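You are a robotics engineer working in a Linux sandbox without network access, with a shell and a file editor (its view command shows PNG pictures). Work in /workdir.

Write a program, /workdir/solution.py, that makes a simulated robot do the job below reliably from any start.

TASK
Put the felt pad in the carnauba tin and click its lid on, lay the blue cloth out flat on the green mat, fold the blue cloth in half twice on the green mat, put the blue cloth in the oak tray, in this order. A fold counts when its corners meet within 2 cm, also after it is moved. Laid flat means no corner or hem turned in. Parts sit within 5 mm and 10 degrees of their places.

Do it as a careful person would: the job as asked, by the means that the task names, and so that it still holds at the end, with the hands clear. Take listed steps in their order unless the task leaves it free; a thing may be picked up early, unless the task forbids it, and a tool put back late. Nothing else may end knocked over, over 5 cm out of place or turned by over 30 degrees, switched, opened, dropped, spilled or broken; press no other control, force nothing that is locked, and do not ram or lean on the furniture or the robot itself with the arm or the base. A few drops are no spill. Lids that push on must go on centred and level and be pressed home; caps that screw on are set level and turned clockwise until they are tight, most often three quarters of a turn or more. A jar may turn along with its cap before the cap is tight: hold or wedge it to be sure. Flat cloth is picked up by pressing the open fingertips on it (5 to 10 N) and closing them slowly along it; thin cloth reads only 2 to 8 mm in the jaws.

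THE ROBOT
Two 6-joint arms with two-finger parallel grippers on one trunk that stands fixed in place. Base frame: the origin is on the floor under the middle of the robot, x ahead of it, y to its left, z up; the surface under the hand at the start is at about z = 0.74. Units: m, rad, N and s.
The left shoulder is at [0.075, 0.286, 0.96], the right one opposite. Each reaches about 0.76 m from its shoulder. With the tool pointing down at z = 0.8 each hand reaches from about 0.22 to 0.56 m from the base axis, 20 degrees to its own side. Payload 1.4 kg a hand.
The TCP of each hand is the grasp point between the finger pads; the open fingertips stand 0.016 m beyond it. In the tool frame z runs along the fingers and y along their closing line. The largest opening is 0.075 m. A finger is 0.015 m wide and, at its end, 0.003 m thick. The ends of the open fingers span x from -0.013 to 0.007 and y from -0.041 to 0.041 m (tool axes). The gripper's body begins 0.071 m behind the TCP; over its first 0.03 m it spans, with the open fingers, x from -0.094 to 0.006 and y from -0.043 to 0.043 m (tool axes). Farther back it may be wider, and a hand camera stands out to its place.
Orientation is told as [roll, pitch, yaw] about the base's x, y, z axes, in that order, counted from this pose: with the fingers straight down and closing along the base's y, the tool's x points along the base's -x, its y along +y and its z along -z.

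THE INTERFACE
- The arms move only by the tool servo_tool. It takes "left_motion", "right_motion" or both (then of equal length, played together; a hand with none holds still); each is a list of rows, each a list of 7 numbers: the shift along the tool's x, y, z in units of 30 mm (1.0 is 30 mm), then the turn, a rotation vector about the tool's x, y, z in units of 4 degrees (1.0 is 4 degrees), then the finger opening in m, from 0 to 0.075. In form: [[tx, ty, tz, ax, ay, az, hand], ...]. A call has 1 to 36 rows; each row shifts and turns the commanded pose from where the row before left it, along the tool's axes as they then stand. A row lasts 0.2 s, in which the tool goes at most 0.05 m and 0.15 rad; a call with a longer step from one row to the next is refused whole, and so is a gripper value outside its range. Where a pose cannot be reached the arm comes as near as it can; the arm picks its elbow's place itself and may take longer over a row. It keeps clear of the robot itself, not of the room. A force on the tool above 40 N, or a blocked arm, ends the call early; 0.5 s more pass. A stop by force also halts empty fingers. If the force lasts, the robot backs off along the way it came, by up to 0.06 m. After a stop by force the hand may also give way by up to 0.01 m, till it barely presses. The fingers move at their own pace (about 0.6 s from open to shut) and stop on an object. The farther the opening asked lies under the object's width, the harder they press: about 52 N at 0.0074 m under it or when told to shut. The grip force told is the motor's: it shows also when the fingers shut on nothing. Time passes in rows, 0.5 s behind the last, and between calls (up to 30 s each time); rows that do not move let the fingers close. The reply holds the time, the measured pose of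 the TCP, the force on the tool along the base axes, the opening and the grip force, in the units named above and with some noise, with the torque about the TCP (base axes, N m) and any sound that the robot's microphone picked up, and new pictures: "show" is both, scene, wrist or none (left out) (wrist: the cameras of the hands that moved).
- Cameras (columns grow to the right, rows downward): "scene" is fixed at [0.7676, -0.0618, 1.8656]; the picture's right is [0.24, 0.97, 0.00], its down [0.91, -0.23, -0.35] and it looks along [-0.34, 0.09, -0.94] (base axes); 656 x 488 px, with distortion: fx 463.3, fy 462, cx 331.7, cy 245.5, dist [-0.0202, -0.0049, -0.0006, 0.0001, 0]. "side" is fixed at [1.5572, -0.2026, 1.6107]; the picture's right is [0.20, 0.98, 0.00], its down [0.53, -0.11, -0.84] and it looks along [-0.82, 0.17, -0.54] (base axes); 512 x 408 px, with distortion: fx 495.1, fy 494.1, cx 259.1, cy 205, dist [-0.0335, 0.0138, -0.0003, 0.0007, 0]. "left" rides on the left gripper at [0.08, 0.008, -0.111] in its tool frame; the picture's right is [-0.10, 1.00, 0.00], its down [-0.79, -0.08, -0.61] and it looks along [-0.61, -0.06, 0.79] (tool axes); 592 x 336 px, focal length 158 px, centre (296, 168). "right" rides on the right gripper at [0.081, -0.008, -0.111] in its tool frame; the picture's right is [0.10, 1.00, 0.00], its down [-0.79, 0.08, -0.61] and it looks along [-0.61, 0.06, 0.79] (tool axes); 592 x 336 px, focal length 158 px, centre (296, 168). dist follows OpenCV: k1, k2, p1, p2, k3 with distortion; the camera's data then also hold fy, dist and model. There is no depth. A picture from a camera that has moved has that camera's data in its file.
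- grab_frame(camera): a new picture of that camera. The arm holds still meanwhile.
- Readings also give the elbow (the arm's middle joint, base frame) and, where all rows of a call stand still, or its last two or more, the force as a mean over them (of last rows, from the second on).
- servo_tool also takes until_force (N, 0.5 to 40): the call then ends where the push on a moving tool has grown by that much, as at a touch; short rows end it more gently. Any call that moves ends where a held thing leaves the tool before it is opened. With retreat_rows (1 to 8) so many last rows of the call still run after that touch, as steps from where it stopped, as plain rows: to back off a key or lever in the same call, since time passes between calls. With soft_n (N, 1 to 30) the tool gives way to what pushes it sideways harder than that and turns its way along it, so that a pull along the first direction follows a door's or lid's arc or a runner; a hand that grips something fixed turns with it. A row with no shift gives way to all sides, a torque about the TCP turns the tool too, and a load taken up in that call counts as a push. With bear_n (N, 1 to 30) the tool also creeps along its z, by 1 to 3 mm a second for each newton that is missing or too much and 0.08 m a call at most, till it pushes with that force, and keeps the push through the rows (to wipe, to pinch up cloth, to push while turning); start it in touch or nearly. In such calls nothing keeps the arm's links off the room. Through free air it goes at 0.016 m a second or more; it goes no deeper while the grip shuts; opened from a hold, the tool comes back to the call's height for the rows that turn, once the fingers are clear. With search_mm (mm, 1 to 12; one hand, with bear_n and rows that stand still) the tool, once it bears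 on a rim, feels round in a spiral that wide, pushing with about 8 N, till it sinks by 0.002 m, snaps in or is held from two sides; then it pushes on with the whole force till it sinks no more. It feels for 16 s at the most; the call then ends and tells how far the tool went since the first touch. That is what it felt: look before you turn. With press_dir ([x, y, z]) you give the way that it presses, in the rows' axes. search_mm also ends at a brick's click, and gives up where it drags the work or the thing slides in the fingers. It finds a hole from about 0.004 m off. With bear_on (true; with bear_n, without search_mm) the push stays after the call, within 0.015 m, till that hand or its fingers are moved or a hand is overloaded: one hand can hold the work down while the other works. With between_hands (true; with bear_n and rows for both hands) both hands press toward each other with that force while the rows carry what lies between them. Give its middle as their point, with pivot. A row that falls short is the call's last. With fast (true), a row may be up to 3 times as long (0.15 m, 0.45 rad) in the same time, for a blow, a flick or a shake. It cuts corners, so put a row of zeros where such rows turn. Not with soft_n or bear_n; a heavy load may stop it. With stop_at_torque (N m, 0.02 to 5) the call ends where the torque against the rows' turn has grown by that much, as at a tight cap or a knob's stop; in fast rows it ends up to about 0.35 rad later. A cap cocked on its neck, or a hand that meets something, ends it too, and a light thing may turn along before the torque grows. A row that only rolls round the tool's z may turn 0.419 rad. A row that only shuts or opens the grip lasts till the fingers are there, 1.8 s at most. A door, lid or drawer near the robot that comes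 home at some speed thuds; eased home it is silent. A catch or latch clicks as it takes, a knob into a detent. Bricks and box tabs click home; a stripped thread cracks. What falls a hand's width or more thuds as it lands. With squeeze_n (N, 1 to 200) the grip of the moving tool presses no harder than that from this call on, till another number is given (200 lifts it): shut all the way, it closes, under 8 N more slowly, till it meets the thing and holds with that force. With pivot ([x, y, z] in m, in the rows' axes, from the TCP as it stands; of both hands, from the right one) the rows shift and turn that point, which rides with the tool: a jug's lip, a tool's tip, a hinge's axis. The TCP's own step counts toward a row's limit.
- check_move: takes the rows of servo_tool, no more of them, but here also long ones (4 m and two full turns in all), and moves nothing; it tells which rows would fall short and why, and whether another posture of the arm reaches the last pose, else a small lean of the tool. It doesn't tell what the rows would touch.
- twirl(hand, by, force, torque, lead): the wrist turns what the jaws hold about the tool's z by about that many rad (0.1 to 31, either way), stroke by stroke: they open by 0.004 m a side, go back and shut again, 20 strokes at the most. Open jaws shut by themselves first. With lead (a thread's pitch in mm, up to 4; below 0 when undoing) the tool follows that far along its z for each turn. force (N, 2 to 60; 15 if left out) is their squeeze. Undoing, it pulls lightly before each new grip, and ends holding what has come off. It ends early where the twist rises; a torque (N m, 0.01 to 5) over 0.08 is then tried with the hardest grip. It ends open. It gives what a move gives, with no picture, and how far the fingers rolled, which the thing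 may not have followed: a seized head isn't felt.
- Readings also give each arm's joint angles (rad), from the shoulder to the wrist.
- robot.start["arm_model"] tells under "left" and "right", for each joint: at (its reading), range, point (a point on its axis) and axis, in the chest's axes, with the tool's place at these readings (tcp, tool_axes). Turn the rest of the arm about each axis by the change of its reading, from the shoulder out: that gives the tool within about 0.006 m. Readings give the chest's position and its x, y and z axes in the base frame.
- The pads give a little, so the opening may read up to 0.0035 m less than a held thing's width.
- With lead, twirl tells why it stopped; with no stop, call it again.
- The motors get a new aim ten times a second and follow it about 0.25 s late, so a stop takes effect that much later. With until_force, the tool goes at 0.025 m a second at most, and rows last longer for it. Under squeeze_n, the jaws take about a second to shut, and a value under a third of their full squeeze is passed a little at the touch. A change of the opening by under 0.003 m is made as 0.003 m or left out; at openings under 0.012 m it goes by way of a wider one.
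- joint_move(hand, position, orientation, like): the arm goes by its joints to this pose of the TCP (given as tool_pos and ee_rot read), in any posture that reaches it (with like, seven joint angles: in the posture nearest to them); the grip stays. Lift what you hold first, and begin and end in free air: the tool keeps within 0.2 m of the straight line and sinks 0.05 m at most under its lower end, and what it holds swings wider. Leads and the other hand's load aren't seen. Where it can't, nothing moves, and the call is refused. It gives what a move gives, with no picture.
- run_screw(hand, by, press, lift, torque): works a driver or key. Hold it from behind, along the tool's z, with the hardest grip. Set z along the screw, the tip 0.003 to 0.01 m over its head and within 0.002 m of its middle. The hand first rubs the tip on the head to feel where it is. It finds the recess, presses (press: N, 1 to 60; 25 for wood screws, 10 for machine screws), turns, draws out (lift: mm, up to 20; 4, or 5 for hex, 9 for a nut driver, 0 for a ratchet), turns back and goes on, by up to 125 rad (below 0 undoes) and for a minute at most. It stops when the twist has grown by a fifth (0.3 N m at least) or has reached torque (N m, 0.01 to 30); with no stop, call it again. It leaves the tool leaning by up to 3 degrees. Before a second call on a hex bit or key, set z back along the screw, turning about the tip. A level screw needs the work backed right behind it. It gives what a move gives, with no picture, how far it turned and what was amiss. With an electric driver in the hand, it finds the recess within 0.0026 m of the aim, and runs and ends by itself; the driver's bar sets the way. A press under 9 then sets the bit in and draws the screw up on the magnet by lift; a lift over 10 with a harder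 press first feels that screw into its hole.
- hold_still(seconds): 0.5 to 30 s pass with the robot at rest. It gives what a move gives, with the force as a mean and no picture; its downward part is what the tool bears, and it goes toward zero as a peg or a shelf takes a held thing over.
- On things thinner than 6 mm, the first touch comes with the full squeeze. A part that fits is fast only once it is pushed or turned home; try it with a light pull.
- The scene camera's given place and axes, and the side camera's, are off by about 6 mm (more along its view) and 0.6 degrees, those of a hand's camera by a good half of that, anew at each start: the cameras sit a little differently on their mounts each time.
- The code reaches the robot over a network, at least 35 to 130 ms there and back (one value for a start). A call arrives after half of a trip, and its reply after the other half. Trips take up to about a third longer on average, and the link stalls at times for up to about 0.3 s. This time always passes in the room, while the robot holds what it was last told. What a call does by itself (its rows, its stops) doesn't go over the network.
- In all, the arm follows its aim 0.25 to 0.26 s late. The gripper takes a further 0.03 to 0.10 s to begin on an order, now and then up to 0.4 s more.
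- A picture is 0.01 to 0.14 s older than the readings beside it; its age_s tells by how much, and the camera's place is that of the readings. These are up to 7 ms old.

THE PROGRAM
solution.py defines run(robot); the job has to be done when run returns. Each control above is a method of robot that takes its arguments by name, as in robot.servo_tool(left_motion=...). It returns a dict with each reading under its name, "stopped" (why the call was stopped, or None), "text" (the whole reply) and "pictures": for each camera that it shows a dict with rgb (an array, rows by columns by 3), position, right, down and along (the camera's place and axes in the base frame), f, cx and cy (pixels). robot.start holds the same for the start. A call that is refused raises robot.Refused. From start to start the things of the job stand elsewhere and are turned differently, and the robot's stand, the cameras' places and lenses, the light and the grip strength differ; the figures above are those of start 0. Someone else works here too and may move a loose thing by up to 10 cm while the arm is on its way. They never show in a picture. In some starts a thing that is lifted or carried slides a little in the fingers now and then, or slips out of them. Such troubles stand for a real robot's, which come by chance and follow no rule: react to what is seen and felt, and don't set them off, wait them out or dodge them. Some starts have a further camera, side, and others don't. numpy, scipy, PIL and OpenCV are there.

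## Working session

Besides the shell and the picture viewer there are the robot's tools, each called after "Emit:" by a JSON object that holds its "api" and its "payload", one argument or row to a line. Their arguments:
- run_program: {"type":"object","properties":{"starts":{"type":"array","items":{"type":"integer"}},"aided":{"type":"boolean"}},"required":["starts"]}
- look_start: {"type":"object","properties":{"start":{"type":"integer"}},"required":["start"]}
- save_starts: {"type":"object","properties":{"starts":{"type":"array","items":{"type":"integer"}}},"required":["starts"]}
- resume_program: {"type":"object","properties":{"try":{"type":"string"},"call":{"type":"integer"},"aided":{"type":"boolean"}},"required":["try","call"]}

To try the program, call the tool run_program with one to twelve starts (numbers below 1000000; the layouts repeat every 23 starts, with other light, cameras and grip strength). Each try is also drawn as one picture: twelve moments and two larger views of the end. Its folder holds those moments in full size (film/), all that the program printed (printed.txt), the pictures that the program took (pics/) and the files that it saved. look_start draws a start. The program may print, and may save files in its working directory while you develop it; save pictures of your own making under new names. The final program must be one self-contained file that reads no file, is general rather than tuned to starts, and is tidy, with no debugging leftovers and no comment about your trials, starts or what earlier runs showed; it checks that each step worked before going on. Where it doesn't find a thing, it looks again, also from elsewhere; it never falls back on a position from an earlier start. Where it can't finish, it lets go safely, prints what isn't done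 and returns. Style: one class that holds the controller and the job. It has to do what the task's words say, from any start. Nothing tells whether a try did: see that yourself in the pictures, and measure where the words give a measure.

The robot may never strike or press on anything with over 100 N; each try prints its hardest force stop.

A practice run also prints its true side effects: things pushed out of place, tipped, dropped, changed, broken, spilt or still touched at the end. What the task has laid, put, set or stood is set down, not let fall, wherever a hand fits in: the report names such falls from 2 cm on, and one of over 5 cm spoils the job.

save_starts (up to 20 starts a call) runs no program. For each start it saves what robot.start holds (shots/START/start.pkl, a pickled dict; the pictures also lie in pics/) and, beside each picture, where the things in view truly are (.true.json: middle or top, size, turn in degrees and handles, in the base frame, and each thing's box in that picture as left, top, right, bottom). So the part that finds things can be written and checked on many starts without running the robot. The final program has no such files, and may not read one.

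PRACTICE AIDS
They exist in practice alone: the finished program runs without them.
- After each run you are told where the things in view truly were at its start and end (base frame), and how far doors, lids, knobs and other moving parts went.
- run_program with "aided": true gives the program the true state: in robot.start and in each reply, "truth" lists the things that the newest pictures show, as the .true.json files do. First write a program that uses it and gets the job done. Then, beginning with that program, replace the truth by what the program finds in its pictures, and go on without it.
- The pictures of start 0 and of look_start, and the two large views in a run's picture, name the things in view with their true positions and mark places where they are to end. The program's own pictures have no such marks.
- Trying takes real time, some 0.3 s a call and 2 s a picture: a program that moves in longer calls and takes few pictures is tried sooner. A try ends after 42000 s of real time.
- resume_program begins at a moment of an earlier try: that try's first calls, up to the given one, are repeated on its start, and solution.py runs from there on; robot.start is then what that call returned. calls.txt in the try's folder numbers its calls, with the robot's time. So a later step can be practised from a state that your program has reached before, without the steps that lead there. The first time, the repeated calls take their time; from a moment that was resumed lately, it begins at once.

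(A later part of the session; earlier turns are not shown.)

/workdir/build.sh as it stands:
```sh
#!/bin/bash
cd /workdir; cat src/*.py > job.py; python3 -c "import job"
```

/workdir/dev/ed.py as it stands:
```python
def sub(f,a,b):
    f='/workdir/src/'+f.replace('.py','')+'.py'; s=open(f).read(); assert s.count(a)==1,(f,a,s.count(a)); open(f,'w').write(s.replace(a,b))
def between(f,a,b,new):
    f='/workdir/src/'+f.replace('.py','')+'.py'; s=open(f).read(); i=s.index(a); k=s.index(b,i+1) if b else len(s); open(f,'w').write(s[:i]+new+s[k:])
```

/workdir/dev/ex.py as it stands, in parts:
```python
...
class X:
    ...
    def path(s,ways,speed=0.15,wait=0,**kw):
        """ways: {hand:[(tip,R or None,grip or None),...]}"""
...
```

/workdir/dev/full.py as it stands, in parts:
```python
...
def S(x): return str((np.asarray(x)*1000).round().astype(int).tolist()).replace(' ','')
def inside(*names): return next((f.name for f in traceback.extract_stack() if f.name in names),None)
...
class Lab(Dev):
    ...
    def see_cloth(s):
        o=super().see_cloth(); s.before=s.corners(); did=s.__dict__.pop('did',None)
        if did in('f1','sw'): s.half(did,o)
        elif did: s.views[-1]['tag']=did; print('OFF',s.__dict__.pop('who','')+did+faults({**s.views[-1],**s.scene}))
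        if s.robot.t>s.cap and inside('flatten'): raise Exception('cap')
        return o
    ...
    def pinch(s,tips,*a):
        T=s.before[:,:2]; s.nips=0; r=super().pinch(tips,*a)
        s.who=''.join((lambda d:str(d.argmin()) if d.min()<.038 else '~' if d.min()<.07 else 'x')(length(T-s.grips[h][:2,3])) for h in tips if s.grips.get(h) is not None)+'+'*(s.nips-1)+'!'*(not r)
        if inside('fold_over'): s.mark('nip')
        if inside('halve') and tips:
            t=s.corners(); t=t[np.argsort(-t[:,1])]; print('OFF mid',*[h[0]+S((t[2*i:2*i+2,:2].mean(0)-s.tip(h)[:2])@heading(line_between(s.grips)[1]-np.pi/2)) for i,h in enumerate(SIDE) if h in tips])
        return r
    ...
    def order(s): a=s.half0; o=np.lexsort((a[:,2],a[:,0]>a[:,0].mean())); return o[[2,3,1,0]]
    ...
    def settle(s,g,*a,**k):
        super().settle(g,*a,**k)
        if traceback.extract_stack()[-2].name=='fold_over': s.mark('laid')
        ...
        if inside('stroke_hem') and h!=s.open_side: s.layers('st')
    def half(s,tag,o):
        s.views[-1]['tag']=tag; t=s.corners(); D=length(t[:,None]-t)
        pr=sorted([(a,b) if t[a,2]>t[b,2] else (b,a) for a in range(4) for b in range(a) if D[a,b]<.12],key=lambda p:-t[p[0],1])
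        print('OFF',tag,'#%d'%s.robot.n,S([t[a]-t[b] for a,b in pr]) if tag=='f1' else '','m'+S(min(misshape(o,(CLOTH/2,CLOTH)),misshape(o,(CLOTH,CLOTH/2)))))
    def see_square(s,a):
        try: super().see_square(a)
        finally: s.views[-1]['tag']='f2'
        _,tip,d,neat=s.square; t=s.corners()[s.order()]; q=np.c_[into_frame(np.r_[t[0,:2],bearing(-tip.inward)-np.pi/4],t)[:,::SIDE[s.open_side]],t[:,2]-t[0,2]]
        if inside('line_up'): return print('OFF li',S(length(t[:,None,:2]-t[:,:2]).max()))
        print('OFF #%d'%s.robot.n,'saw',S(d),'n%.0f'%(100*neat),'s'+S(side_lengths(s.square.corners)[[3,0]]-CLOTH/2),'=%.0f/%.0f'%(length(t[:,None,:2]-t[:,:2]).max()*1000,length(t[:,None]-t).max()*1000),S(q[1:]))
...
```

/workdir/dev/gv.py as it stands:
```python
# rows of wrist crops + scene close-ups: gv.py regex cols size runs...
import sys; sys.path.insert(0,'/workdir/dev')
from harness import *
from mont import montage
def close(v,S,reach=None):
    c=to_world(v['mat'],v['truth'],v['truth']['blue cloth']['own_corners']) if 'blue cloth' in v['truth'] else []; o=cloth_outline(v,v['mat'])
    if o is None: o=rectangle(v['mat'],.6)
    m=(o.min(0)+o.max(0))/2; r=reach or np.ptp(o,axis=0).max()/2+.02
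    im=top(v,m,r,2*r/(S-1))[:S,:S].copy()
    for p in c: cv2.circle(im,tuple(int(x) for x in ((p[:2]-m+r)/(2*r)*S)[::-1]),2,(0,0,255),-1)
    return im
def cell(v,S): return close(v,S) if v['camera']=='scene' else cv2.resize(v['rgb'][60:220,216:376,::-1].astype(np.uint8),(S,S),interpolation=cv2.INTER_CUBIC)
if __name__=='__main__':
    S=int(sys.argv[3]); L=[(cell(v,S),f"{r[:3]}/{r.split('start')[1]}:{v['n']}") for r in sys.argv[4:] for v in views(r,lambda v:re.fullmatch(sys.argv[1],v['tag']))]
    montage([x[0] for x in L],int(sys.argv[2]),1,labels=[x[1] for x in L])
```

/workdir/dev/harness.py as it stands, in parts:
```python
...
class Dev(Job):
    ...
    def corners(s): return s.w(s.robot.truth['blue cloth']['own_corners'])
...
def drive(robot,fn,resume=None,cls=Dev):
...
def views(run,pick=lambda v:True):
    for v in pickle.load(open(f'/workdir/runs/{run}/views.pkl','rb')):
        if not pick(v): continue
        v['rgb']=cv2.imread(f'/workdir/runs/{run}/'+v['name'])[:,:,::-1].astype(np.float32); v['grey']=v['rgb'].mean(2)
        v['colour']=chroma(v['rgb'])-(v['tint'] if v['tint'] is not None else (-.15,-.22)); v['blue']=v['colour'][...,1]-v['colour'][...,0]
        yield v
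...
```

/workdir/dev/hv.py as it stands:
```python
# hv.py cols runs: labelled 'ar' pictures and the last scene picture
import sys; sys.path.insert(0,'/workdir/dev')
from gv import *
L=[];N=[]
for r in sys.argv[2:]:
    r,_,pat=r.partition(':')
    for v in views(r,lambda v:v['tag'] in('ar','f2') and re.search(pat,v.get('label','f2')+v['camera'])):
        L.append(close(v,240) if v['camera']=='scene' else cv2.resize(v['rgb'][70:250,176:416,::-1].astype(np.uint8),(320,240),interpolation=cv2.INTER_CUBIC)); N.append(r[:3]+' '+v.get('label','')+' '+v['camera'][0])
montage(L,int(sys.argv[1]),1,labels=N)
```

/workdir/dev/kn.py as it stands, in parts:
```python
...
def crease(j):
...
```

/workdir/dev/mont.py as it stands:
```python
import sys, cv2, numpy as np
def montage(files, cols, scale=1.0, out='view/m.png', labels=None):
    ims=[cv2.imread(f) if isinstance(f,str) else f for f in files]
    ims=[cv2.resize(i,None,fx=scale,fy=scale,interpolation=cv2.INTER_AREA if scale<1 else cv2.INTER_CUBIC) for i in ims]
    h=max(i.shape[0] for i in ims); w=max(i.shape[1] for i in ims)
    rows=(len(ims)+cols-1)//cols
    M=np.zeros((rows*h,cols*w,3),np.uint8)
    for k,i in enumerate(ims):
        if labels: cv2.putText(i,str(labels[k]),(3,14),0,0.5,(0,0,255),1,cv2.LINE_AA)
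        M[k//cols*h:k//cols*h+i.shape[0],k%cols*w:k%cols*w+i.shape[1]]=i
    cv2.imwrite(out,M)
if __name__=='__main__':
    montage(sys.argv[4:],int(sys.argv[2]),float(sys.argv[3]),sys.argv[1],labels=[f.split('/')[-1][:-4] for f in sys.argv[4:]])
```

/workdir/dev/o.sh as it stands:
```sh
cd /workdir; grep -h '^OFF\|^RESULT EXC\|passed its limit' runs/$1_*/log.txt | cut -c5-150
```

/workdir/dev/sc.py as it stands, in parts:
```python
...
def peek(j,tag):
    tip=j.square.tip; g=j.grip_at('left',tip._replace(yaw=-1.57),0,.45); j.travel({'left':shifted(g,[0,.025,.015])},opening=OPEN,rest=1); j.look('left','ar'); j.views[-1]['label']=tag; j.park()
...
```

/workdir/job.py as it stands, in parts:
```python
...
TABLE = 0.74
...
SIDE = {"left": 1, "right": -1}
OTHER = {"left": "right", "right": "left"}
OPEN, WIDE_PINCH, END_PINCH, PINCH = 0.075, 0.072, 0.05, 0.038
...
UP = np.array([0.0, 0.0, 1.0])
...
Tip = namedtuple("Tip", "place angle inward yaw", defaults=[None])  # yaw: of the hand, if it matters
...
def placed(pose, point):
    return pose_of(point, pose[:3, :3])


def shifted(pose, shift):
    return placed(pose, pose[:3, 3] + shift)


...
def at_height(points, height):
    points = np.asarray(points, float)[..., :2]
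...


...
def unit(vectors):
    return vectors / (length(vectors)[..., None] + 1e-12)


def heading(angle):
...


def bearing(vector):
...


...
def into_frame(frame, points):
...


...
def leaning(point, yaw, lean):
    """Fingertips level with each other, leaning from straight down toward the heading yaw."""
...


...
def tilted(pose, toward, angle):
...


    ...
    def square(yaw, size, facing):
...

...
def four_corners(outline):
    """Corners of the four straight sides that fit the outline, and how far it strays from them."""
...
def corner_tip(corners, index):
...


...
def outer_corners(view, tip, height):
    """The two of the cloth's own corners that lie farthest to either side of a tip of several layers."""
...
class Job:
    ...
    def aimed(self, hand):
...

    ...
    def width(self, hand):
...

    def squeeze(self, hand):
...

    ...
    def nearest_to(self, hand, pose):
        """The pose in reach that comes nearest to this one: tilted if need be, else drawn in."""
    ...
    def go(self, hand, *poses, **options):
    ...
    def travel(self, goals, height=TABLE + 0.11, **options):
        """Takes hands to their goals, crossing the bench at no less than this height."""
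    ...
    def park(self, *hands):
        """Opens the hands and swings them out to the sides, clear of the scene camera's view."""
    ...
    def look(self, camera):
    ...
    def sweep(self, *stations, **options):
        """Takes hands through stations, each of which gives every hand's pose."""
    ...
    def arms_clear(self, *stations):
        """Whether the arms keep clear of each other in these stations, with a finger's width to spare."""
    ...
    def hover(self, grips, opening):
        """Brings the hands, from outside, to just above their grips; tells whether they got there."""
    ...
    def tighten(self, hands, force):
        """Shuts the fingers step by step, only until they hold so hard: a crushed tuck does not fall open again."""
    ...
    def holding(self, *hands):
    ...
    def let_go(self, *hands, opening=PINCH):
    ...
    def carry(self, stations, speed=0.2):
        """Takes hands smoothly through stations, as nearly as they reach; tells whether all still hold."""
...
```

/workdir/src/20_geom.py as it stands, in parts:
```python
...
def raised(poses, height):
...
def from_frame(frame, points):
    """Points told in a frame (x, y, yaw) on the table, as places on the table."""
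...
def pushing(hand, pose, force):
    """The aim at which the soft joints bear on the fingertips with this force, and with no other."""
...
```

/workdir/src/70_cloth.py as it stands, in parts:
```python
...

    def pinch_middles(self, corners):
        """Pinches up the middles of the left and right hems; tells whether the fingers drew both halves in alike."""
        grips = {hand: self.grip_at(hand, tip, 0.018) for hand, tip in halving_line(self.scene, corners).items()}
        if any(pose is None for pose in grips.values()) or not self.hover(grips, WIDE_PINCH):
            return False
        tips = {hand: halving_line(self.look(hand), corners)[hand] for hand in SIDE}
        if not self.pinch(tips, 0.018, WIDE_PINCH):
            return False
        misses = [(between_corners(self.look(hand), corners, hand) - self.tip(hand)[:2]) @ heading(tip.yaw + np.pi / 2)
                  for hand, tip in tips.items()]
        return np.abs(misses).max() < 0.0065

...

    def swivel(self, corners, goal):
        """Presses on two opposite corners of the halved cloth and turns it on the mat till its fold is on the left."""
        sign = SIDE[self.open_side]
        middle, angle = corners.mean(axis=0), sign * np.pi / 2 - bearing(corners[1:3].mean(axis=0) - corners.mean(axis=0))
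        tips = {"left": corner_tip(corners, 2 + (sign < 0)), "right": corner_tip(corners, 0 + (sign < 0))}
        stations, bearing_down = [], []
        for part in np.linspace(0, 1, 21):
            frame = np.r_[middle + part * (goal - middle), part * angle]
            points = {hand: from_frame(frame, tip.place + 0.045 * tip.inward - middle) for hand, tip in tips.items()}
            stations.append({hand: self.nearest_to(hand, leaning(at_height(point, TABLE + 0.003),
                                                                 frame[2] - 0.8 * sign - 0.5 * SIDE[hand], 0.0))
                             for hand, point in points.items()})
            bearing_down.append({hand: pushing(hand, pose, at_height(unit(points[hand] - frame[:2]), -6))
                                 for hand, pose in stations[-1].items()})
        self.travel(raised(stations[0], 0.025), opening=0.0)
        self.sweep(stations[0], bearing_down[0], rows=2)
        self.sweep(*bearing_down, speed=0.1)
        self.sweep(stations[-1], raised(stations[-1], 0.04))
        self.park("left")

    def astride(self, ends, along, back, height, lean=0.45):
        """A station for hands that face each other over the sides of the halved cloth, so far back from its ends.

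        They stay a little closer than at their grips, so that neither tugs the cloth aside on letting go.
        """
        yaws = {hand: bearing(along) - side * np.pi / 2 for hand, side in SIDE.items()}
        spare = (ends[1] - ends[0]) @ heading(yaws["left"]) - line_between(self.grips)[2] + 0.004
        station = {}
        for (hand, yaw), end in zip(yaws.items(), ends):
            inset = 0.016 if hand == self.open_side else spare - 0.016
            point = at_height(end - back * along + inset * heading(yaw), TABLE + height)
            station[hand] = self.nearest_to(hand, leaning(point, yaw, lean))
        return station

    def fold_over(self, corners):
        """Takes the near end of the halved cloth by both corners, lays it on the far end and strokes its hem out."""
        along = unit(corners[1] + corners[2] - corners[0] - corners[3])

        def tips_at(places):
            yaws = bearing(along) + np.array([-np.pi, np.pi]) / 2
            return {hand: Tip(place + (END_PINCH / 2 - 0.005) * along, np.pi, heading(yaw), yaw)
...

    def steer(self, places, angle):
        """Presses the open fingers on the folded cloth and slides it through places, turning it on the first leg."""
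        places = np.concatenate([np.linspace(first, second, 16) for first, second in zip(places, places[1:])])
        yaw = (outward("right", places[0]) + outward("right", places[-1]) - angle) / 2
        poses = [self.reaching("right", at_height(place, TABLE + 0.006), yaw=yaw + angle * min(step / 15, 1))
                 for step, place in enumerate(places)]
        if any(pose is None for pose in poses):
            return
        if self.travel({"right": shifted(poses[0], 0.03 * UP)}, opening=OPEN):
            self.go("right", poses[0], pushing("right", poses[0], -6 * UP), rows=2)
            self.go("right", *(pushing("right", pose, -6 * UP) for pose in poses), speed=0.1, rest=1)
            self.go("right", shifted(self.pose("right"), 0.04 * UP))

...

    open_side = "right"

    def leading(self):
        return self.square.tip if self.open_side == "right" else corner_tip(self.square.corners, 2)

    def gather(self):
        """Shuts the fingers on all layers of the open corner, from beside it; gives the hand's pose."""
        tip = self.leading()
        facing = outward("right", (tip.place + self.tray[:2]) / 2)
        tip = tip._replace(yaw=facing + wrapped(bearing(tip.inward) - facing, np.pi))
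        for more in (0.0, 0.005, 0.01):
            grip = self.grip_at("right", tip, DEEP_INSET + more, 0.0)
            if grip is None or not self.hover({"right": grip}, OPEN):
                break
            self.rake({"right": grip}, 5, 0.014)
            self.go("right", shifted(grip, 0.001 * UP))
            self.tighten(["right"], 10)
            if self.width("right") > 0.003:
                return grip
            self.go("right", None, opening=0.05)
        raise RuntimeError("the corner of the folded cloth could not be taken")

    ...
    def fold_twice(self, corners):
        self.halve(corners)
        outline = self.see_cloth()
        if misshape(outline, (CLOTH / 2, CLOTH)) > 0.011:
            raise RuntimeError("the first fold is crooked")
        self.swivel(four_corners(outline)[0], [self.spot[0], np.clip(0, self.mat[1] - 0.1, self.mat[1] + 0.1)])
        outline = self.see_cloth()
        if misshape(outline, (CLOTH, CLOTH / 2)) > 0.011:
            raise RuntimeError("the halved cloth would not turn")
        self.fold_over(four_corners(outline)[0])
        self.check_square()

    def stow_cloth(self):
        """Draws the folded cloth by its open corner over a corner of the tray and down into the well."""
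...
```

Emit:
{"api": "resume_program", "payload": {
  "try": "157_start5",
  "call": 132,
  "aided": true
}}

```text
start 5: the program ran to its end; ended at 315 s after 50 calls; force stops 0; side effects: none; picture: runs/176_start5/film.png
truly, at the start (base frame, m): felt pad middle [0.456, -0.479, 0.757], turned -21.0 degrees; carnauba tin lid middle [0.469, -0.628, 0.765], turned -111.0 degrees; blue cloth middle [0.556, 0.204, 0.76], its own corners [[0.527, 0.264, 0.741], [0.475, 0.183, 0.753], [0.625, 0.195, 0.741], [0.6, 0.32, 0.741]], 22% lying open; green mat top [0.52, -0.13, 0.74], turned -90.0 degrees; oak tray top [0.483, -0.466, 0.748], turned -21.0 degrees; carnauba wax tin middle [0.38, -0.594, 0.769], turned -21.0 degrees; oak tray middle [0.468, -0.505, 0.756], turned -21.0 degrees
truly, at the end (base frame, m): felt pad middle [0.497, -0.477, 0.757], turned -21.0 degrees; carnauba tin lid middle [0.51, -0.626, 0.765], turned -111.0 degrees; blue cloth middle [0.571, -0.039, 0.745], its own corners [[0.653, 0.027, 0.742], [0.652, 0.026, 0.741], [0.651, 0.037, 0.748], [0.665, 0.033, 0.744]], 27% lying open; green mat top [0.52, -0.13, 0.74], turned -90.0 degrees; oak tray top [0.524, -0.464, 0.748], turned -21.0 degrees; carnauba wax tin middle [0.421, -0.592, 0.769], turned -21.0 degrees; oak tray middle [0.509, -0.503, 0.756], turned -21.0 degrees
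 real 175 cpu 1
```

```bash
cd /workdir && sh dev/o.sh 176; grep 'fold_over\|settle l' runs/176_start5/log.txt | cut -c1-100; python dev/hv.py 4 176_start5
```

```text
s [[1,1,6],[0,0,2]]
reach [True, True, True, True]
nip [[-22,14,-14],[-24,12,-15]]
lift [[-22,9,-12],[-25,8,-14]] [[-7,-6],[-5,-12]] w50.1/0 w3.4/15
under [[-23,55,-24],[-25,55,-25]] [[-8,-5],[-8,-16]] w74.8/0 w3.4/15
slid [[-29,46,-22],[-31,47,-23]] [[-8,-5],[-7,-16]] w74.8/0 w3.4/14
shut [[-15,23,12],[-16,22,7]] [[-8,-5],[-3,-12]] w2.8/13 w3.4/14
air [[0,28,15],[-8,26,13]] [[-10,-2],[190,-13]] w2.8/13 w3.4/14
laid [[34,12],[35,13]] w2.8/13 w3.4/14
laid [[2,28,13],[-10,27,7]] [[3,-6],[296,-20]] w2.8/13 w3.4/14
off [[43,15,-52],[29,19,-48]] [[0,-8],[338,-31]] w55.7/0 w56.3/0
#182 saw 24 n90 s[15,12] =15/15 [[1,1,1],[13,8,3],[-2,11,7]]
#136 t267+1.0 settle l[0.338 0.032 0.756] F[0 0 0] w50.1 g0 r[ 0.328 -0.09   0.756] F[-1  0  0] w50.
#156 t285+2.5 fold_over l[ 0.33  -0.013  0.771] F[-3  3  4] w75.0 g0 
#157 t286+1.0 settle l[ 0.331 -0.014  0.771] F[-2  3  2] w75.0 g0 
#158 t287+1.0 settle l[ 0.332 -0.016  0.771] F[-4  2  4] w75.0 g0 
#159 t288+1.2 fold_over l[ 0.337 -0.018  0.769] F[-14   4  12] w74.8 g0 
#161 t290+1.5 fold_over l[ 0.343 -0.008  0.771] F[-7 -3  3] w74.8 g0 
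#163 t292+2.8 fold_over l[0.333 0.018 0.751] F[0 0 0] w7.8 g0 
#173 t304+1.0 settle l[0.615 0.005 0.761] F[-1  0  2] w2.8 g13 r[ 0.599 -0.11   0.762] F[1 1 1] w3.4
#174 t305+1.0 settle l[0.616 0.006 0.761] F[ 0 -1  1] w2.8 g13 r[ 0.6   -0.109  0.761] F[1 1 1] w3.4
```

View /workdir/view/m.png

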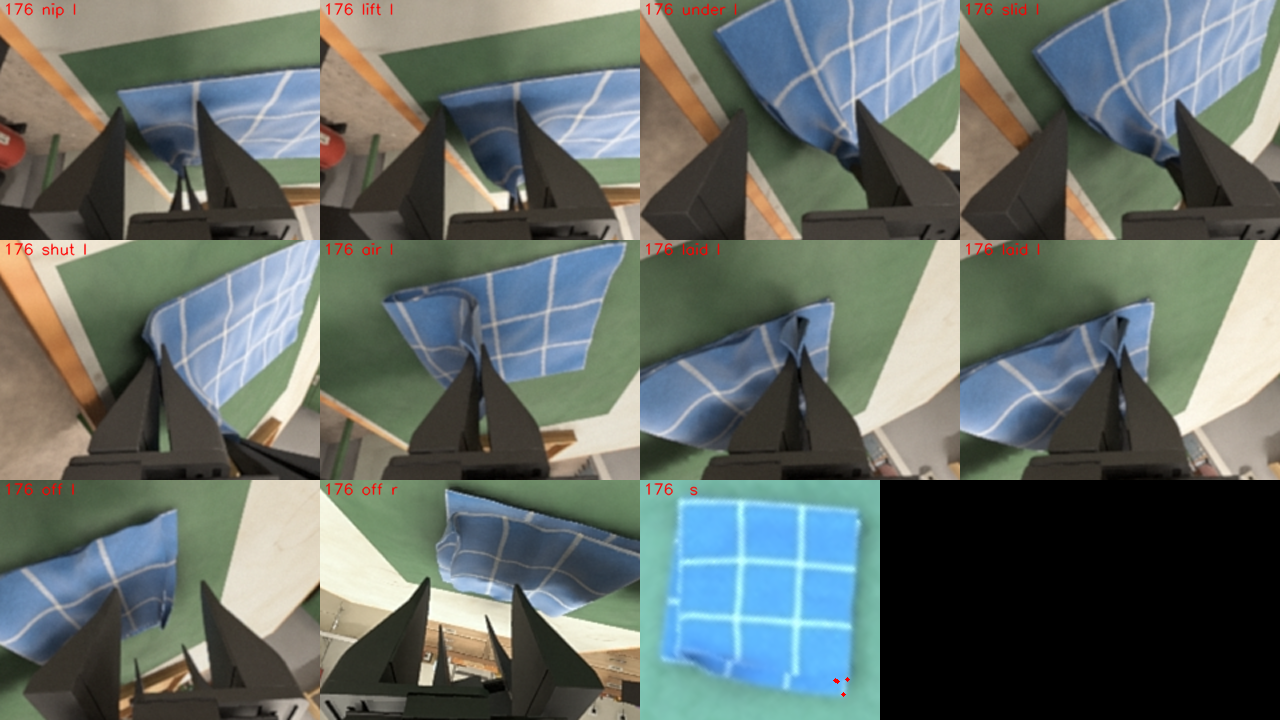

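```bash
cd /workdir && cat > /tmp/v.py <<'EOF'
import sys,glob; sys.path.insert(0,'/workdir/dev')
from gv import *
L=[];N=[]
for p in sorted(glob.glob('/workdir/runs/174_*')):
    r=os.path.basename(p); last=-99
    for v in views(r,lambda v:v['tag']=='f2'):
        if v['n']-last>60: L.append(close(v,170)); N.append(r[9:]+':%d'%v['n'])
        last=v['n']
montage(L,7,1,labels=N)
EOF
python /tmp/v.py
```

```text
(no output)
```

View /workdir/view/m.png

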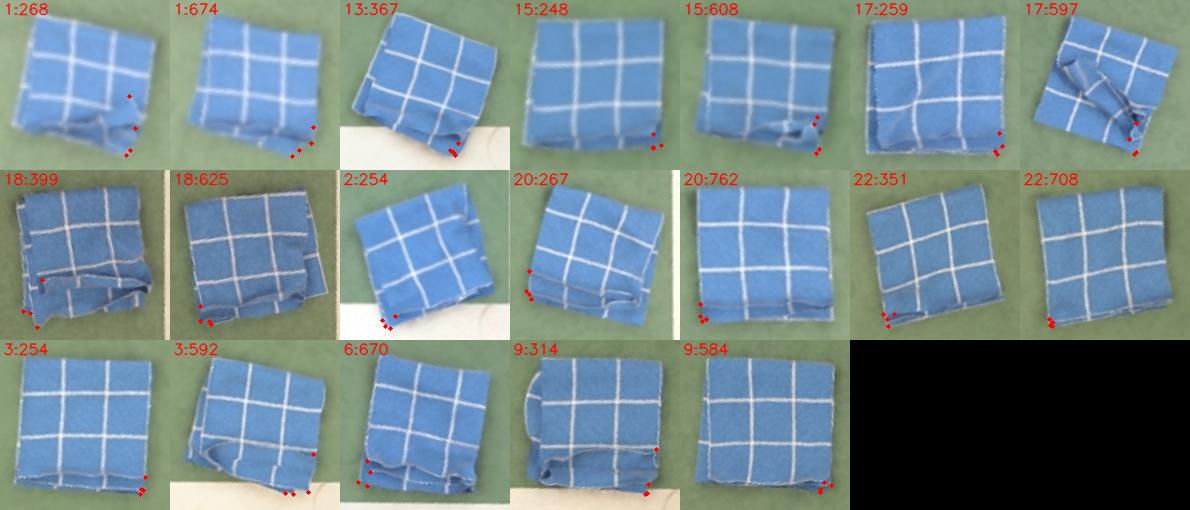

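```bash
cd /workdir && cp -r src src_old_174 && cat > dev/hk.py <<'EOF'
from full import *
class K(Lab):
    open_side='left'
    P=dict(tilt=.72,lean=.3,depth=.02,inset=.018,lift=(.03,.03,.06),enter=.06,skew=.008,up=.009,high=.018,over=.0,psi=0.)
    def mk(s,tag,*cams):
        for c in cams or ('left',): s.look(c,'ar'); s.views[-1]['label']=tag
        t=s.corners()[s.order()]; print('OFF',tag,S(t[2:]-s.tip('left')),S((t-s.half0[s.order()])[[0,2],:2]),*['w%.1f/%.0f'%(s.width(h)*1000,s.squeeze(h)) for h in SIDE])
    def mark(s,tag): pass
    def scoop(self,hand,tip,along):
        P=self.P; yaw=bearing(along)-SIDE[hand]*np.pi/2; other=OTHER[hand]
        def shovel(depth,inset,height,opening=OPEN):
            pose=tilted(leaning(at_height(tip.place+depth*along+inset*heading(yaw),TABLE+height),yaw,P['lean']),bearing(along),P['tilt'])
            return shifted(pose,opening/2*SIDE[hand]*pose[:3,1])
        up=P['up']
        assert self.arms_clear(*[{other:self.aimed(other),hand:p} for p in (shovel(-.01,0,.03),shovel(-.01,P['enter'],up),shovel(P['depth']+P['skew'],P['enter'],up))])
        self.go(hand,shovel(-.01,0,.03),opening=OPEN,rest=1)
        tip=tip._replace(place=outer_corners(self.look(hand),tip,TABLE+.004).mean(axis=0)); self.mk('see',hand)
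        self.go(hand,shovel(-.012,P['enter'],up+.003)); self.settle({hand:shovel(-.01,P['enter'],up)},.002,2); self.mk('gap',hand)
        self.go(hand,shovel(P['depth']+P['skew'],P['enter'],up),shovel(P['depth'],P['inset'],up),speed=.06); self.mk('slid',hand)
        self.go(hand,shovel(P['depth'],P['inset'],up,.008),opening=.008,rows=8,squeeze_n=200); self.tighten([hand],7); self.mk('shut',hand)
        assert self.holding(hand)
        self.grips[hand]=self.pose(hand); hold=into_frame(np.r_[tip.place,bearing(along)],self.tip(hand)); print('OFF hold',S(hold))
        return hold
    def fold_over(self, corners):
        P=self.P; self.half0=self.before; t=self.half0[self.order()]; print('OFF s',S(t[[1,2]]-t[[0,3]]))
        along = unit(corners[1] + corners[2] - corners[0] - corners[3]); yaw=bearing(along); across=heading(yaw+np.pi/2)
        tips={'left':corner_tip(corners,3),'right':corner_tip(corners,0)}
        def facing(hand,place,height,tilt=0.): return self.nearest_to(hand,tilted(leaning(at_height(place,TABLE+height),yaw-SIDE[hand]*np.pi/2,.42),yaw,tilt))
        f,d,h=P['lift']; lifted={hand:tips[hand].place+f*along-SIDE[hand]*d*across for hand in SIDE}
        self.travel({'left':facing('left',tips['left'].place+.04*across,.06,.5)},opening=OPEN)
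        assert self.pinch({'right':tips['right']},.024,.044)
        self.carry([{'right':placed(self.grips['right'],at_height(lifted['right'],TABLE+h))}],.1)
        holds={'left':self.scoop('left',tips['left'],along)}
        self.sweep({'right':shifted(self.grips['right'],.006*UP)},speed=.1); self.let_go('right')
        self.sweep({'right':facing('right',tips['right'].place-.04*across,.06,.5),'left':facing('left',lifted['left']+.01*along,h-.015,-.3)},speed=.12)
        holds['right']=self.scoop('right',tips['right'],along)
        def station(ends,back,height):
            return {hand:facing(hand,end-(back+holds[hand][0]+.01-P['over'])*along+holds[hand][1]*across,height) for hand,end in zip(SIDE,ends)}
        way=[station(corners[[2,1]],*x) for x in ((.23,.06),(.17,.075),(.11,.07))]
        assert self.arms_clear(*way)
        self.carry(way,.1)
        ends=[outer_corners(self.look(hand), corner_tip(corners, index), TABLE + 0.004).mean(axis=0) for hand, index in zip(SIDE, (2,1))]
        self.carry([station(ends,.012,.035),station(ends,0,P['high'])],.1); self.settle(station(ends,0,P['high']),.002,2); self.mk('laid')
        self.sweep(dict.fromkeys(SIDE), opening=END_PINCH + 0.006, rows=3)
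        self.sweep(station(ends,0,.06)); self.mk('off','left','right')
        self.see_square(np.pi/4)
def exp(j): j.fold_over(four_corners(j.see_cloth())[0])
EOF
```

```text
(no output)
```

Emit:
{"api": "resume_program", "payload": {
  "try": "157_start5",
  "call": 132,
  "aided": true
}}

```text
start 5: the program ran to its end; ended at 307 s after 38 calls; force stops 1, the hardest at 58 N; side effects: polishing cloth is still touched; picture: runs/177_start5/film.png
truly, at the start (base frame, m): felt pad middle [0.456, -0.479, 0.757], turned -21.0 degrees; carnauba tin lid middle [0.469, -0.628, 0.765], turned -111.0 degrees; blue cloth middle [0.556, 0.204, 0.76], its own corners [[0.527, 0.264, 0.741], [0.475, 0.183, 0.753], [0.625, 0.195, 0.741], [0.6, 0.32, 0.741]], 22% lying open; green mat top [0.52, -0.13, 0.74], turned -90.0 degrees; oak tray top [0.483, -0.466, 0.748], turned -21.0 degrees; carnauba wax tin middle [0.38, -0.594, 0.769], turned -21.0 degrees; oak tray middle [0.468, -0.505, 0.756], turned -21.0 degrees
truly, at the end (base frame, m): felt pad middle [0.497, -0.477, 0.757], turned -21.0 degrees; carnauba tin lid middle [0.51, -0.626, 0.765], turned -111.0 degrees; blue cloth middle [0.465, -0.058, 0.754], its own corners [[0.618, 0.022, 0.747], [0.617, 0.021, 0.741], [0.313, -0.05, 0.742], [0.324, -0.061, 0.743]], 41% lying open; green mat top [0.52, -0.13, 0.74], turned -90.0 degrees; oak tray top [0.524, -0.464, 0.748], turned -21.0 degrees; oak tray middle [0.509, -0.503, 0.756], turned -21.0 degrees
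EXC AssertionError() real 140 cpu 1
```

```bash
cd /workdir && sh dev/o.sh 177; grep 'scoop' runs/177_start5/log.txt | cut -c1-100; python dev/hv.py 4 177_start5
```

```text
s [[1,1,6],[0,0,2]]
see [[-33,-50,-51],[-38,-38,-52]] [[-26,-18],[-17,-52]] w75.0/0 w3.4/14
gap [[-44,-60,-28],[-53,-48,-29]] [[-34,-14],[-4,-125]] w73.9/0 w3.6/16
slid [[-48,-61,-25],[-58,-50,-26]] [[-35,-13],[-4,-126]] w73.6/0 w3.6/16
 t304+1.5 scoop l[ 0.373 -0.014  0.763] F[-1  0  2] w49.8 g0 stopped in row 4 (left hand): the force on the tool passed its limit at 58 N (the rea
shut [[-55,-56,-20],[-66,-45,-21]] [[-35,-13],[-3,-124]] w1.1/0 w3.4/15
LT EXC AssertionError()
#154 t297+1.5 scoop l[0.338 0.052 0.795] F[0 0 2] w75.0 g0 
#157 t298+1.2 scoop l[ 0.363 -0.005  0.783] F[-8 13  6] w75.0 g0 
#161 t302+1.7 scoop l[ 0.366 -0.012  0.768] F[-21  15  20] w73.6 g0  left hand out of reach, approac
#163 t304+1.5 scoop l[ 0.373 -0.014  0.763] F[-1  0  2] w49.8 g0 stopped in row 4 (left hand): the f
    holds={'left':self.scoop('left',tips['left'],along)}
  File "/workdir/dev/hk.py", line 21, in scoop
```

View /workdir/view/m.png

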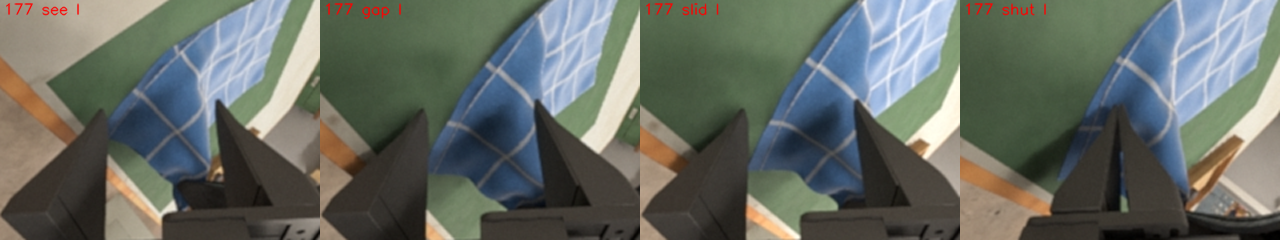

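```bash
cd /workdir && python - <<'EOF'
s=open('dev/hk.py').read()
a=s.index("        assert self.arms_clear(*[{other"); b=s.index("        self.go(hand,shovel(-.012")
s=s[:a]+'''        tip=tip._replace(place=outer_corners(self.look(hand),tip,TABLE+.004).mean(axis=0)); self.mk('see',hand)
        assert self.arms_clear(*[{other:self.aimed(other),hand:p} for p in (shovel(-.012,.02,.025),shovel(-.01,P['enter'],up),shovel(P['depth']+P['skew'],P['enter'],up))])
        self.go(hand,shovel(-.012,.02,.025),opening=OPEN)
'''+s[b:]
a=s.index("        self.travel({'left':facing("); b=s.index("        holds['right']=")
s=s[:a]+'''        peek={hand:facing(hand,tips[hand].place+.01*along-.015*SIDE[hand]*across,.025) for hand in SIDE}
        self.hover(peek,OPEN)
        place=outer_corners(self.look('right'),tips['right'],TABLE+.004).mean(axis=0)
        assert self.pinch({'right':Tip(place+(P['op']/2-.005)*along,np.pi,across,bearing(across))},.018,P['op'],.6,along)
        self.carry([{'right':facing('right',place+(P['op']-.002)*along+.03*across,.052)}],.1)
        holds={'left':self.scoop('left',tips['left'],along)}
        self.sweep({'right':facing('right',place+(P['op']-.015)*along+.018*across,.012)},speed=.1)
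        self.sweep({'right':facing('right',place+.01*along+.018*across,.015)},opening=OPEN,rows=3)
        self.sweep({'right':shifted(peek['right'],.015*UP),'left':facing('left',lifted['left'],h,-.2)},speed=.12)
'''+s[b:]
s=s.replace("lift=(.03,.03,.06)","lift=(.04,.035,.045),op=.05")
open('dev/hk.py','w').write(s)
EOF
```

```text
(no output)
```

Emit:
{"api": "resume_program", "payload": {
  "try": "157_start5",
  "call": 132,
  "aided": true
}}

```text
start 5: the program ran to its end; ended at 329 s after 60 calls; force stops 0; side effects: none; picture: runs/178_start5/film.png
truly, at the start (base frame, m): felt pad middle [0.456, -0.479, 0.757], turned -21.0 degrees; carnauba tin lid middle [0.469, -0.628, 0.765], turned -111.0 degrees; blue cloth middle [0.556, 0.204, 0.76], its own corners [[0.527, 0.264, 0.741], [0.475, 0.183, 0.753], [0.625, 0.195, 0.741], [0.6, 0.32, 0.741]], 22% lying open; green mat top [0.52, -0.13, 0.74], turned -90.0 degrees; oak tray top [0.483, -0.466, 0.748], turned -21.0 degrees; carnauba wax tin middle [0.38, -0.594, 0.769], turned -21.0 degrees; oak tray middle [0.468, -0.505, 0.756], turned -21.0 degrees
truly, at the end (base frame, m): felt pad middle [0.497, -0.477, 0.757], turned -21.0 degrees; carnauba tin lid middle [0.51, -0.626, 0.765], turned -111.0 degrees; blue cloth middle [0.554, -0.043, 0.744], its own corners [[0.613, 0.05, 0.747], [0.613, 0.049, 0.741], [0.603, 0.05, 0.75], [0.616, 0.046, 0.75]], 26% lying open; green mat top [0.52, -0.13, 0.74], turned -90.0 degrees; oak tray top [0.524, -0.464, 0.748], turned -21.0 degrees; carnauba wax tin middle [0.421, -0.592, 0.769], turned -21.0 degrees; oak tray middle [0.509, -0.503, 0.756], turned -21.0 degrees
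 real 231 cpu 1
```

```bash
cd /workdir && sh dev/o.sh 178; grep ' scoop ' runs/178_start5/log.txt | cut -c1-100; python dev/hv.py 4 178_start5
```

```text
s [[1,1,6],[0,0,2]]
see [[-13,5,-34],[-15,5,-35]] [[-7,-6],[-6,-12]] w75.0/0 w3.4/15
gap [[-10,62,-28],[-12,62,-29]] [[-7,-5],[-7,-13]] w75.0/0 w3.4/15
slid [[-38,25,-16],[-38,25,-18]] [[-7,-5],[-4,-14]] w75.0/0 w3.4/14
shut [[-12,21,12],[-11,20,9]] [[-7,-5],[0,-12]] w2.8/13 w3.4/14
hold [23,-18]
see [[8,22,16],[6,22,15]] [[-22,2],[20,-15]] w2.8/13 w75.0/0
gap [[8,25,16],[6,25,15]] [[-22,1],[40,-11]] w2.8/13 w75.0/0
slid [[8,25,17],[6,24,16]] [[-22,1],[50,-13]] w2.8/13 w75.0/0
shut [[9,25,16],[7,24,15]] [[-22,1],[48,-13]] w2.8/13 w2.5/7
hold [24,18]
laid [[-1,26,14],[-2,25,12]] [[-25,7],[263,-21]] w2.8/13 w2.5/12
off [[28,26,-49],[15,30,-49]] [[-39,15],[289,-18]] w55.7/0 w56.3/0
#192 saw 16 n91 s[-1,2] =14/14 [[0,1,6],[2,-4,9],[-10,3,9]]
#151 t282+2.2 scoop l[0.327 0.017 0.792] F[0 0 0] w75.0 g0 
#152 t283+0.8 scoop l[ 0.323 -0.021  0.78 ] F[0 1 0] w75.0 g0 
#156 t288+2.3 scoop l[0.356 0.013 0.773] F[ 0 -2  0] w75.0 g0 
#158 t290+2.3 scoop l[0.334 0.019 0.755] F[0 0 1] w7.3 g0 
#168 t300+2.1 scoop r[ 0.333 -0.08   0.793] F[0 1 0] w75.0 g0 
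#169 t300+0.9 scoop r[ 0.336 -0.04   0.78 ] F[ 0 -1  0] w75.0 g0 
#173 t305+2.3 scoop r[ 0.361 -0.083  0.772] F[ 0  1 -1] w75.0 g0 
#175 t308+2.8 scoop r[ 0.34  -0.082  0.755] F[0 0 0] w9.0 g0 
```

View /workdir/view/m.png

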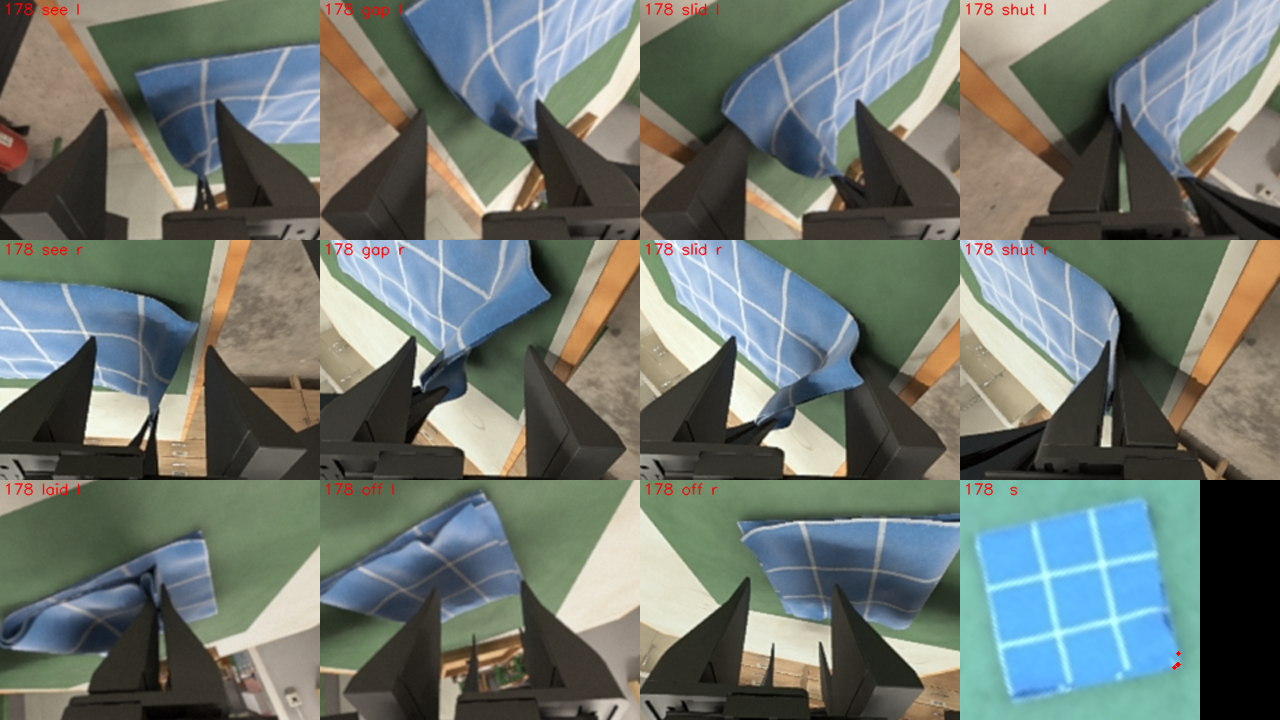

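```bash
cd /workdir/dev && cat > e.py <<'EOF'
from ed import *
between('70_cloth','    def swivel(','    def steer(','''    def swivel(self, corners, goal):
        """Presses on two opposite corners of the halved cloth and turns it till its fold is on the right."""
        middle = corners.mean(axis=0)
        angle = np.pi / 2 - bearing(corners[1:3].mean(axis=0) - middle)
        tips = {"left": corner_tip(corners, 2), "right": corner_tip(corners, 0)}
        stations, bearing_down = [], []
        for part in np.linspace(0, 1, 21):
            frame = np.r_[middle + part * (goal - middle), part * angle]
            points = {hand: from_frame(frame, tip.place + 0.045 * tip.inward - middle) for hand, tip in tips.items()}
            stations.append({hand: self.nearest_to(hand, leaning(at_height(point, TABLE + 0.003),
                                                                 frame[2] - 0.8 - 0.5 * SIDE[hand], 0.0))
                             for hand, point in points.items()})
            bearing_down.append({hand: pushing(hand, pose, at_height(unit(points[hand] - frame[:2]), -6))
                                 for hand, pose in stations[-1].items()})
        self.travel(raised(stations[0], 0.025), opening=0.0)
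        self.sweep(stations[0], bearing_down[0], rows=2)
        self.sweep(*bearing_down, speed=0.1)
        self.sweep(stations[-1], raised(stations[-1], 0.04))
        self.park("left")

    def astride(self, hand, corner, ahead, inset, height, tilt=0.0):
        """A pose that faces the other hand, so far ahead and inward from a corner (a frame) of the halved cloth."""
        return self.nearest_to(hand, facing(hand, corner, [ahead, inset, height], 0.42, tilt))

    def see_corner(self, hand, tip, yaw):
        return np.r_[outer_corners(self.look(hand), tip, TABLE + 0.004).mean(axis=0), yaw]

    def scoop(self, hand, tip, yaw):
        """Slips one finger under the hem that the other hand holds up, slides it to the corner and shuts the fingers.

        Unlike a pinch this leaves no crease. Gives how far ahead and inward of the corner the fingertips hold.
        """
        def shovel(ahead, inset, height=0.009, opening=OPEN):
            pose = facing(hand, corner, [ahead, inset, height], 0.3, 0.72)
            return shifted(pose, opening / 2 * SIDE[hand] * pose[:3, 1])

        corner, other = np.r_[tip.place, yaw], OTHER[hand]
        for more in (0.0, 0.006, 0.012):
            self.go(hand, self.astride(hand, corner, 0.01, 0.015, 0.04), opening=OPEN)
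            corner = self.see_corner(hand, tip, yaw)
            before, under = shovel(-0.01, 0.06 + more), shovel(0.028 + more, 0.06 + more)
            if not self.arms_clear(*({hand: pose, other: self.aimed(other)} for pose in (before, under))):
                break
            self.go(hand, shovel(-0.012, 0.02, 0.025), shifted(before, 0.003 * UP))
            self.settle({hand: before}, within=0.002, tries=2)
            self.go(hand, under, shovel(0.02, 0.018), speed=0.06)
            self.go(hand, shovel(0.02, 0.018, opening=0.008), opening=0.008, rows=8, squeeze_n=200)
            self.tighten([hand], 7)
            if self.holding(hand) and self.width(hand) > 0.002:
                return into_frame(corner, self.tip(hand)) * [1, -SIDE[hand]]
            self.go(hand, shovel(0.015, 0.018), shovel(-0.02, 0.018, 0.015), opening=OPEN, rows=4)
            self.go(other, shifted(self.aimed(other), 0.008 * UP))
        raise RuntimeError("the finger would not go under the hem")

    def take_end(self, corners, yaw):
        """Gets both near corners of the halved cloth by their faces, each hand lifting the hem for the other."""
        tips = {"left": corner_tip(corners, 3), "right": corner_tip(corners, 0)}
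        left, right = (partial(self.astride, hand, np.r_[tip.place, yaw]) for hand, tip in tips.items())
        if not self.hover({"left": left(0.01, 0.015, 0.025), "right": right(0.01, 0.015, 0.025)}, OPEN):
            raise RuntimeError("the end of the cloth is out of reach")
        place = from_frame(self.see_corner("right", tips["right"], yaw), [END_PINCH / 2 - 0.005, 0])
        if not self.pinch({"right": Tip(place, np.pi, heading(yaw + np.pi / 2), yaw + np.pi / 2)},
                          0.018, END_PINCH, 0.6, heading(yaw)):
            raise RuntimeError("the end of the cloth would not stay in the fingers")
        self.go("right", right(END_PINCH, 0.03, 0.052), speed=0.1)
        hold = self.scoop("left", tips["left"], yaw)
        self.go("right", right(0.035, 0.018, 0.012), speed=0.1)
        self.go("right", right(0.01, 0.018, 0.015), opening=OPEN, rows=3)
        self.sweep({"left": left(0.04, 0.035, 0.045, -0.2), "right": right(0.01, 0.015, 0.04)}, speed=0.12)
        return hold, self.scoop("right", tips["right"], yaw)

    def fold_over(self, corners):
        """Lays the near end of the halved cloth on the far end."""
        def station(back, height):
            return {hand: self.astride(hand, end, -back - ahead, inset, height)
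                    for hand, end, (ahead, inset) in zip(SIDE, ends, holds)}

        yaw = bearing(corners[1] + corners[2] - corners[0] - corners[3])
        tips, holds = (corner_tip(corners, 2), corner_tip(corners, 1)), self.take_end(corners, yaw)
        ends = [np.r_[tip.place, yaw] for tip in tips]
        if not self.carry([station(0.24, 0.06), station(0.18, 0.075), station(0.12, 0.07)], 0.1):
            raise RuntimeError("the end of the cloth would not stay in the fingers")
        ends = [self.see_corner(hand, tip, yaw) for hand, tip in zip(SIDE, tips)]
        self.carry([station(0.018, 0.035), station(0.006, 0.018)], 0.1)
        self.settle(station(0.006, 0.018), within=0.002, tries=2)
        self.sweep(station(-0.006, 0.022), opening=0.04, rows=3)
        self.sweep(station(-0.01, 0.06))

''')
between('70_cloth','    open_side = "right"','    def gather(','')
import re
p='/workdir/src/70_cloth.py'; s=open(p).read(); s=s.replace('self.leading()','corner_tip(self.square.corners, 2)')
s=s.replace('''        self.fold_over(four_corners(outline)[0])
''','''        self.fold_over(four_corners(outline)[0])
        self.see_square(np.pi / 4)
'''); open(p,'w').write(s)
open('/workdir/src/20_geom.py','a').write('''
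def facing(hand, frame, offset, lean, tilt):
    """A pose ahead, inward and up from a frame, with the fingers leaning inward and tilted ahead."""
    point = at_height(from_frame(frame, [offset[0], -SIDE[hand] * offset[1]]), TABLE + offset[2])
    return tilted(leaning(point, frame[2] - SIDE[hand] * np.pi / 2, lean), frame[2], tilt)

''')
s=open(p).read()
s=re.sub(r'\bfacing\b(?!\()',lambda m:'out',s); open(p,'w').write(s)
sub('70_cloth','''        if not self.pinch(tips, 0.018, WIDE_PINCH):''','''        if not self.pinch({hand: tip._replace(yaw=tip.yaw + self.skew) for hand, tip in tips.items()}, 0.018, WIDE_PINCH):''')
sub('70_cloth','    def pinch_middles(','    skew = 0.12\n\n    def pinch_middles(')
EOF
python e.py && cd .. && ./build.sh; grep -n '\bout\b' src/70_cloth.py | grep -v '"' | head -20; grep -n 'facing' src/60_tray.py | head
python - <<'EOF'
s=open('/workdir/dev/full.py').read()
a=s.index("    def fold_over(s"); b=s.index("    def half(s")
s=s[:a]+'''    open_side='left'
    def fold_over(s,*a,**k):
        s.half0=s.before; t=s.half0[s.order()]; print('OFF s',S(t[[1,2]]-t[[0,3]])); super().fold_over(*a,**k)
    def tighten(s,hands,f):
        super().tighten(hands,f)
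        if inside('scoop'):
            h=hands[0]; s.look(h,'ar'); s.views[-1]['label']='shut'; print('OFF',h[0]+'%.1f/%.0f'%(s.width(h)*1000,s.squeeze(h)),*([S((s.corners()[s.order()][2:]-s.tip(h))@s.pose(h)[:3,[2,0]]*[-1,1])] if h=='left' else []))
    def settle(s,g,*a,**k):
        super().settle(g,*a,**k); who=traceback.extract_stack()[-2].name
        if who=='scoop': s.look(next(iter(g)),'ar'); s.views[-1]['label']='gap'
    def scoop(s,*a): r=super().scoop(*a); print('OFF h'+S(r)); return r
'''+s[b:]
s=s.replace("        if inside('fold_over'): s.mark('nip')\n","")
open('/workdir/dev/full.py','w').write(s)
EOF
cat > solution.py <<'EOF'
import sys; sys.path.insert(0,'/workdir/dev')
from full import *
def exp(j): j.fold_twice(four_corners(j.see_cloth())[0]); j.stow_cloth()
def run(robot): drive(robot,exp,resume=('171_start21',216),cls=Once)
EOF
```

```text
22:        out = outward(hand, point)
23:        twist = wrapped(bearing(tip.inward) - out, np.pi) if tip.yaw is None else wrapped(tip.yaw - out)
25:            pose = self.reaching(hand, point, lean, out + share * twist)
200:        way, out, other = bearing(end - start), outward(hand, start), OTHER[hand]
201:        slant = tilted(leaning(start, out + wrapped(way + np.pi / 2 - out, np.pi), 0.1), way, 0.7)
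432:        tip = tip._replace(yaw=out + wrapped(bearing(tip.inward) - out, np.pi))
27:            facing = outward("right", (first + last) / 2)
28:            yaw = facing + wrapped(self.tray[2] + side + np.pi / 2 - facing, np.pi)
```

Emit:
{"api": "resume_program", "payload": {
  "try": "171_start21",
  "call": 216,
  "aided": true
}}

```text
start 21: the program ran to its end; ended at 468 s after 73 calls; force stops 0; side effects: polishing cloth is still touched; picture: runs/179_start21/film.png
truly, at the start (base frame, m): felt pad middle [0.504, -0.333, 0.757], turned -21.0 degrees; carnauba tin lid middle [0.517, -0.482, 0.765], turned -111.0 degrees; blue cloth middle [0.523, 0.199, 0.757], its own corners [[0.497, 0.255, 0.741], [0.431, 0.195, 0.761], [0.625, 0.15, 0.743], [0.619, 0.284, 0.741]], 26% lying open; green mat top [0.52, -0.08, 0.74], turned -90.0 degrees; oak tray top [0.531, -0.32, 0.748], turned -21.0 degrees; carnauba wax tin middle [0.428, -0.448, 0.769], turned -21.0 degrees; oak tray middle [0.516, -0.359, 0.756], turned -21.0 degrees
truly, at the end (base frame, m): felt pad middle [0.432, -0.527, 0.777], turned -39.0 degrees; carnauba tin lid middle [0.43, -0.527, 0.787], turned -54.0 degrees; blue cloth middle [0.453, -0.038, 0.755], its own corners [[0.577, 0.054, 0.741], [0.569, 0.055, 0.741], [0.341, -0.056, 0.744], [0.335, -0.065, 0.741]], 35% lying open; green mat top [0.52, -0.08, 0.74], turned -90.0 degrees; oak tray top [0.532, -0.399, 0.748], turned -21.0 degrees; oak tray middle [0.517, -0.438, 0.756], turned -21.0 degrees
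EXC RuntimeError('the finger would not go under the hem') real 311 cpu 2
```

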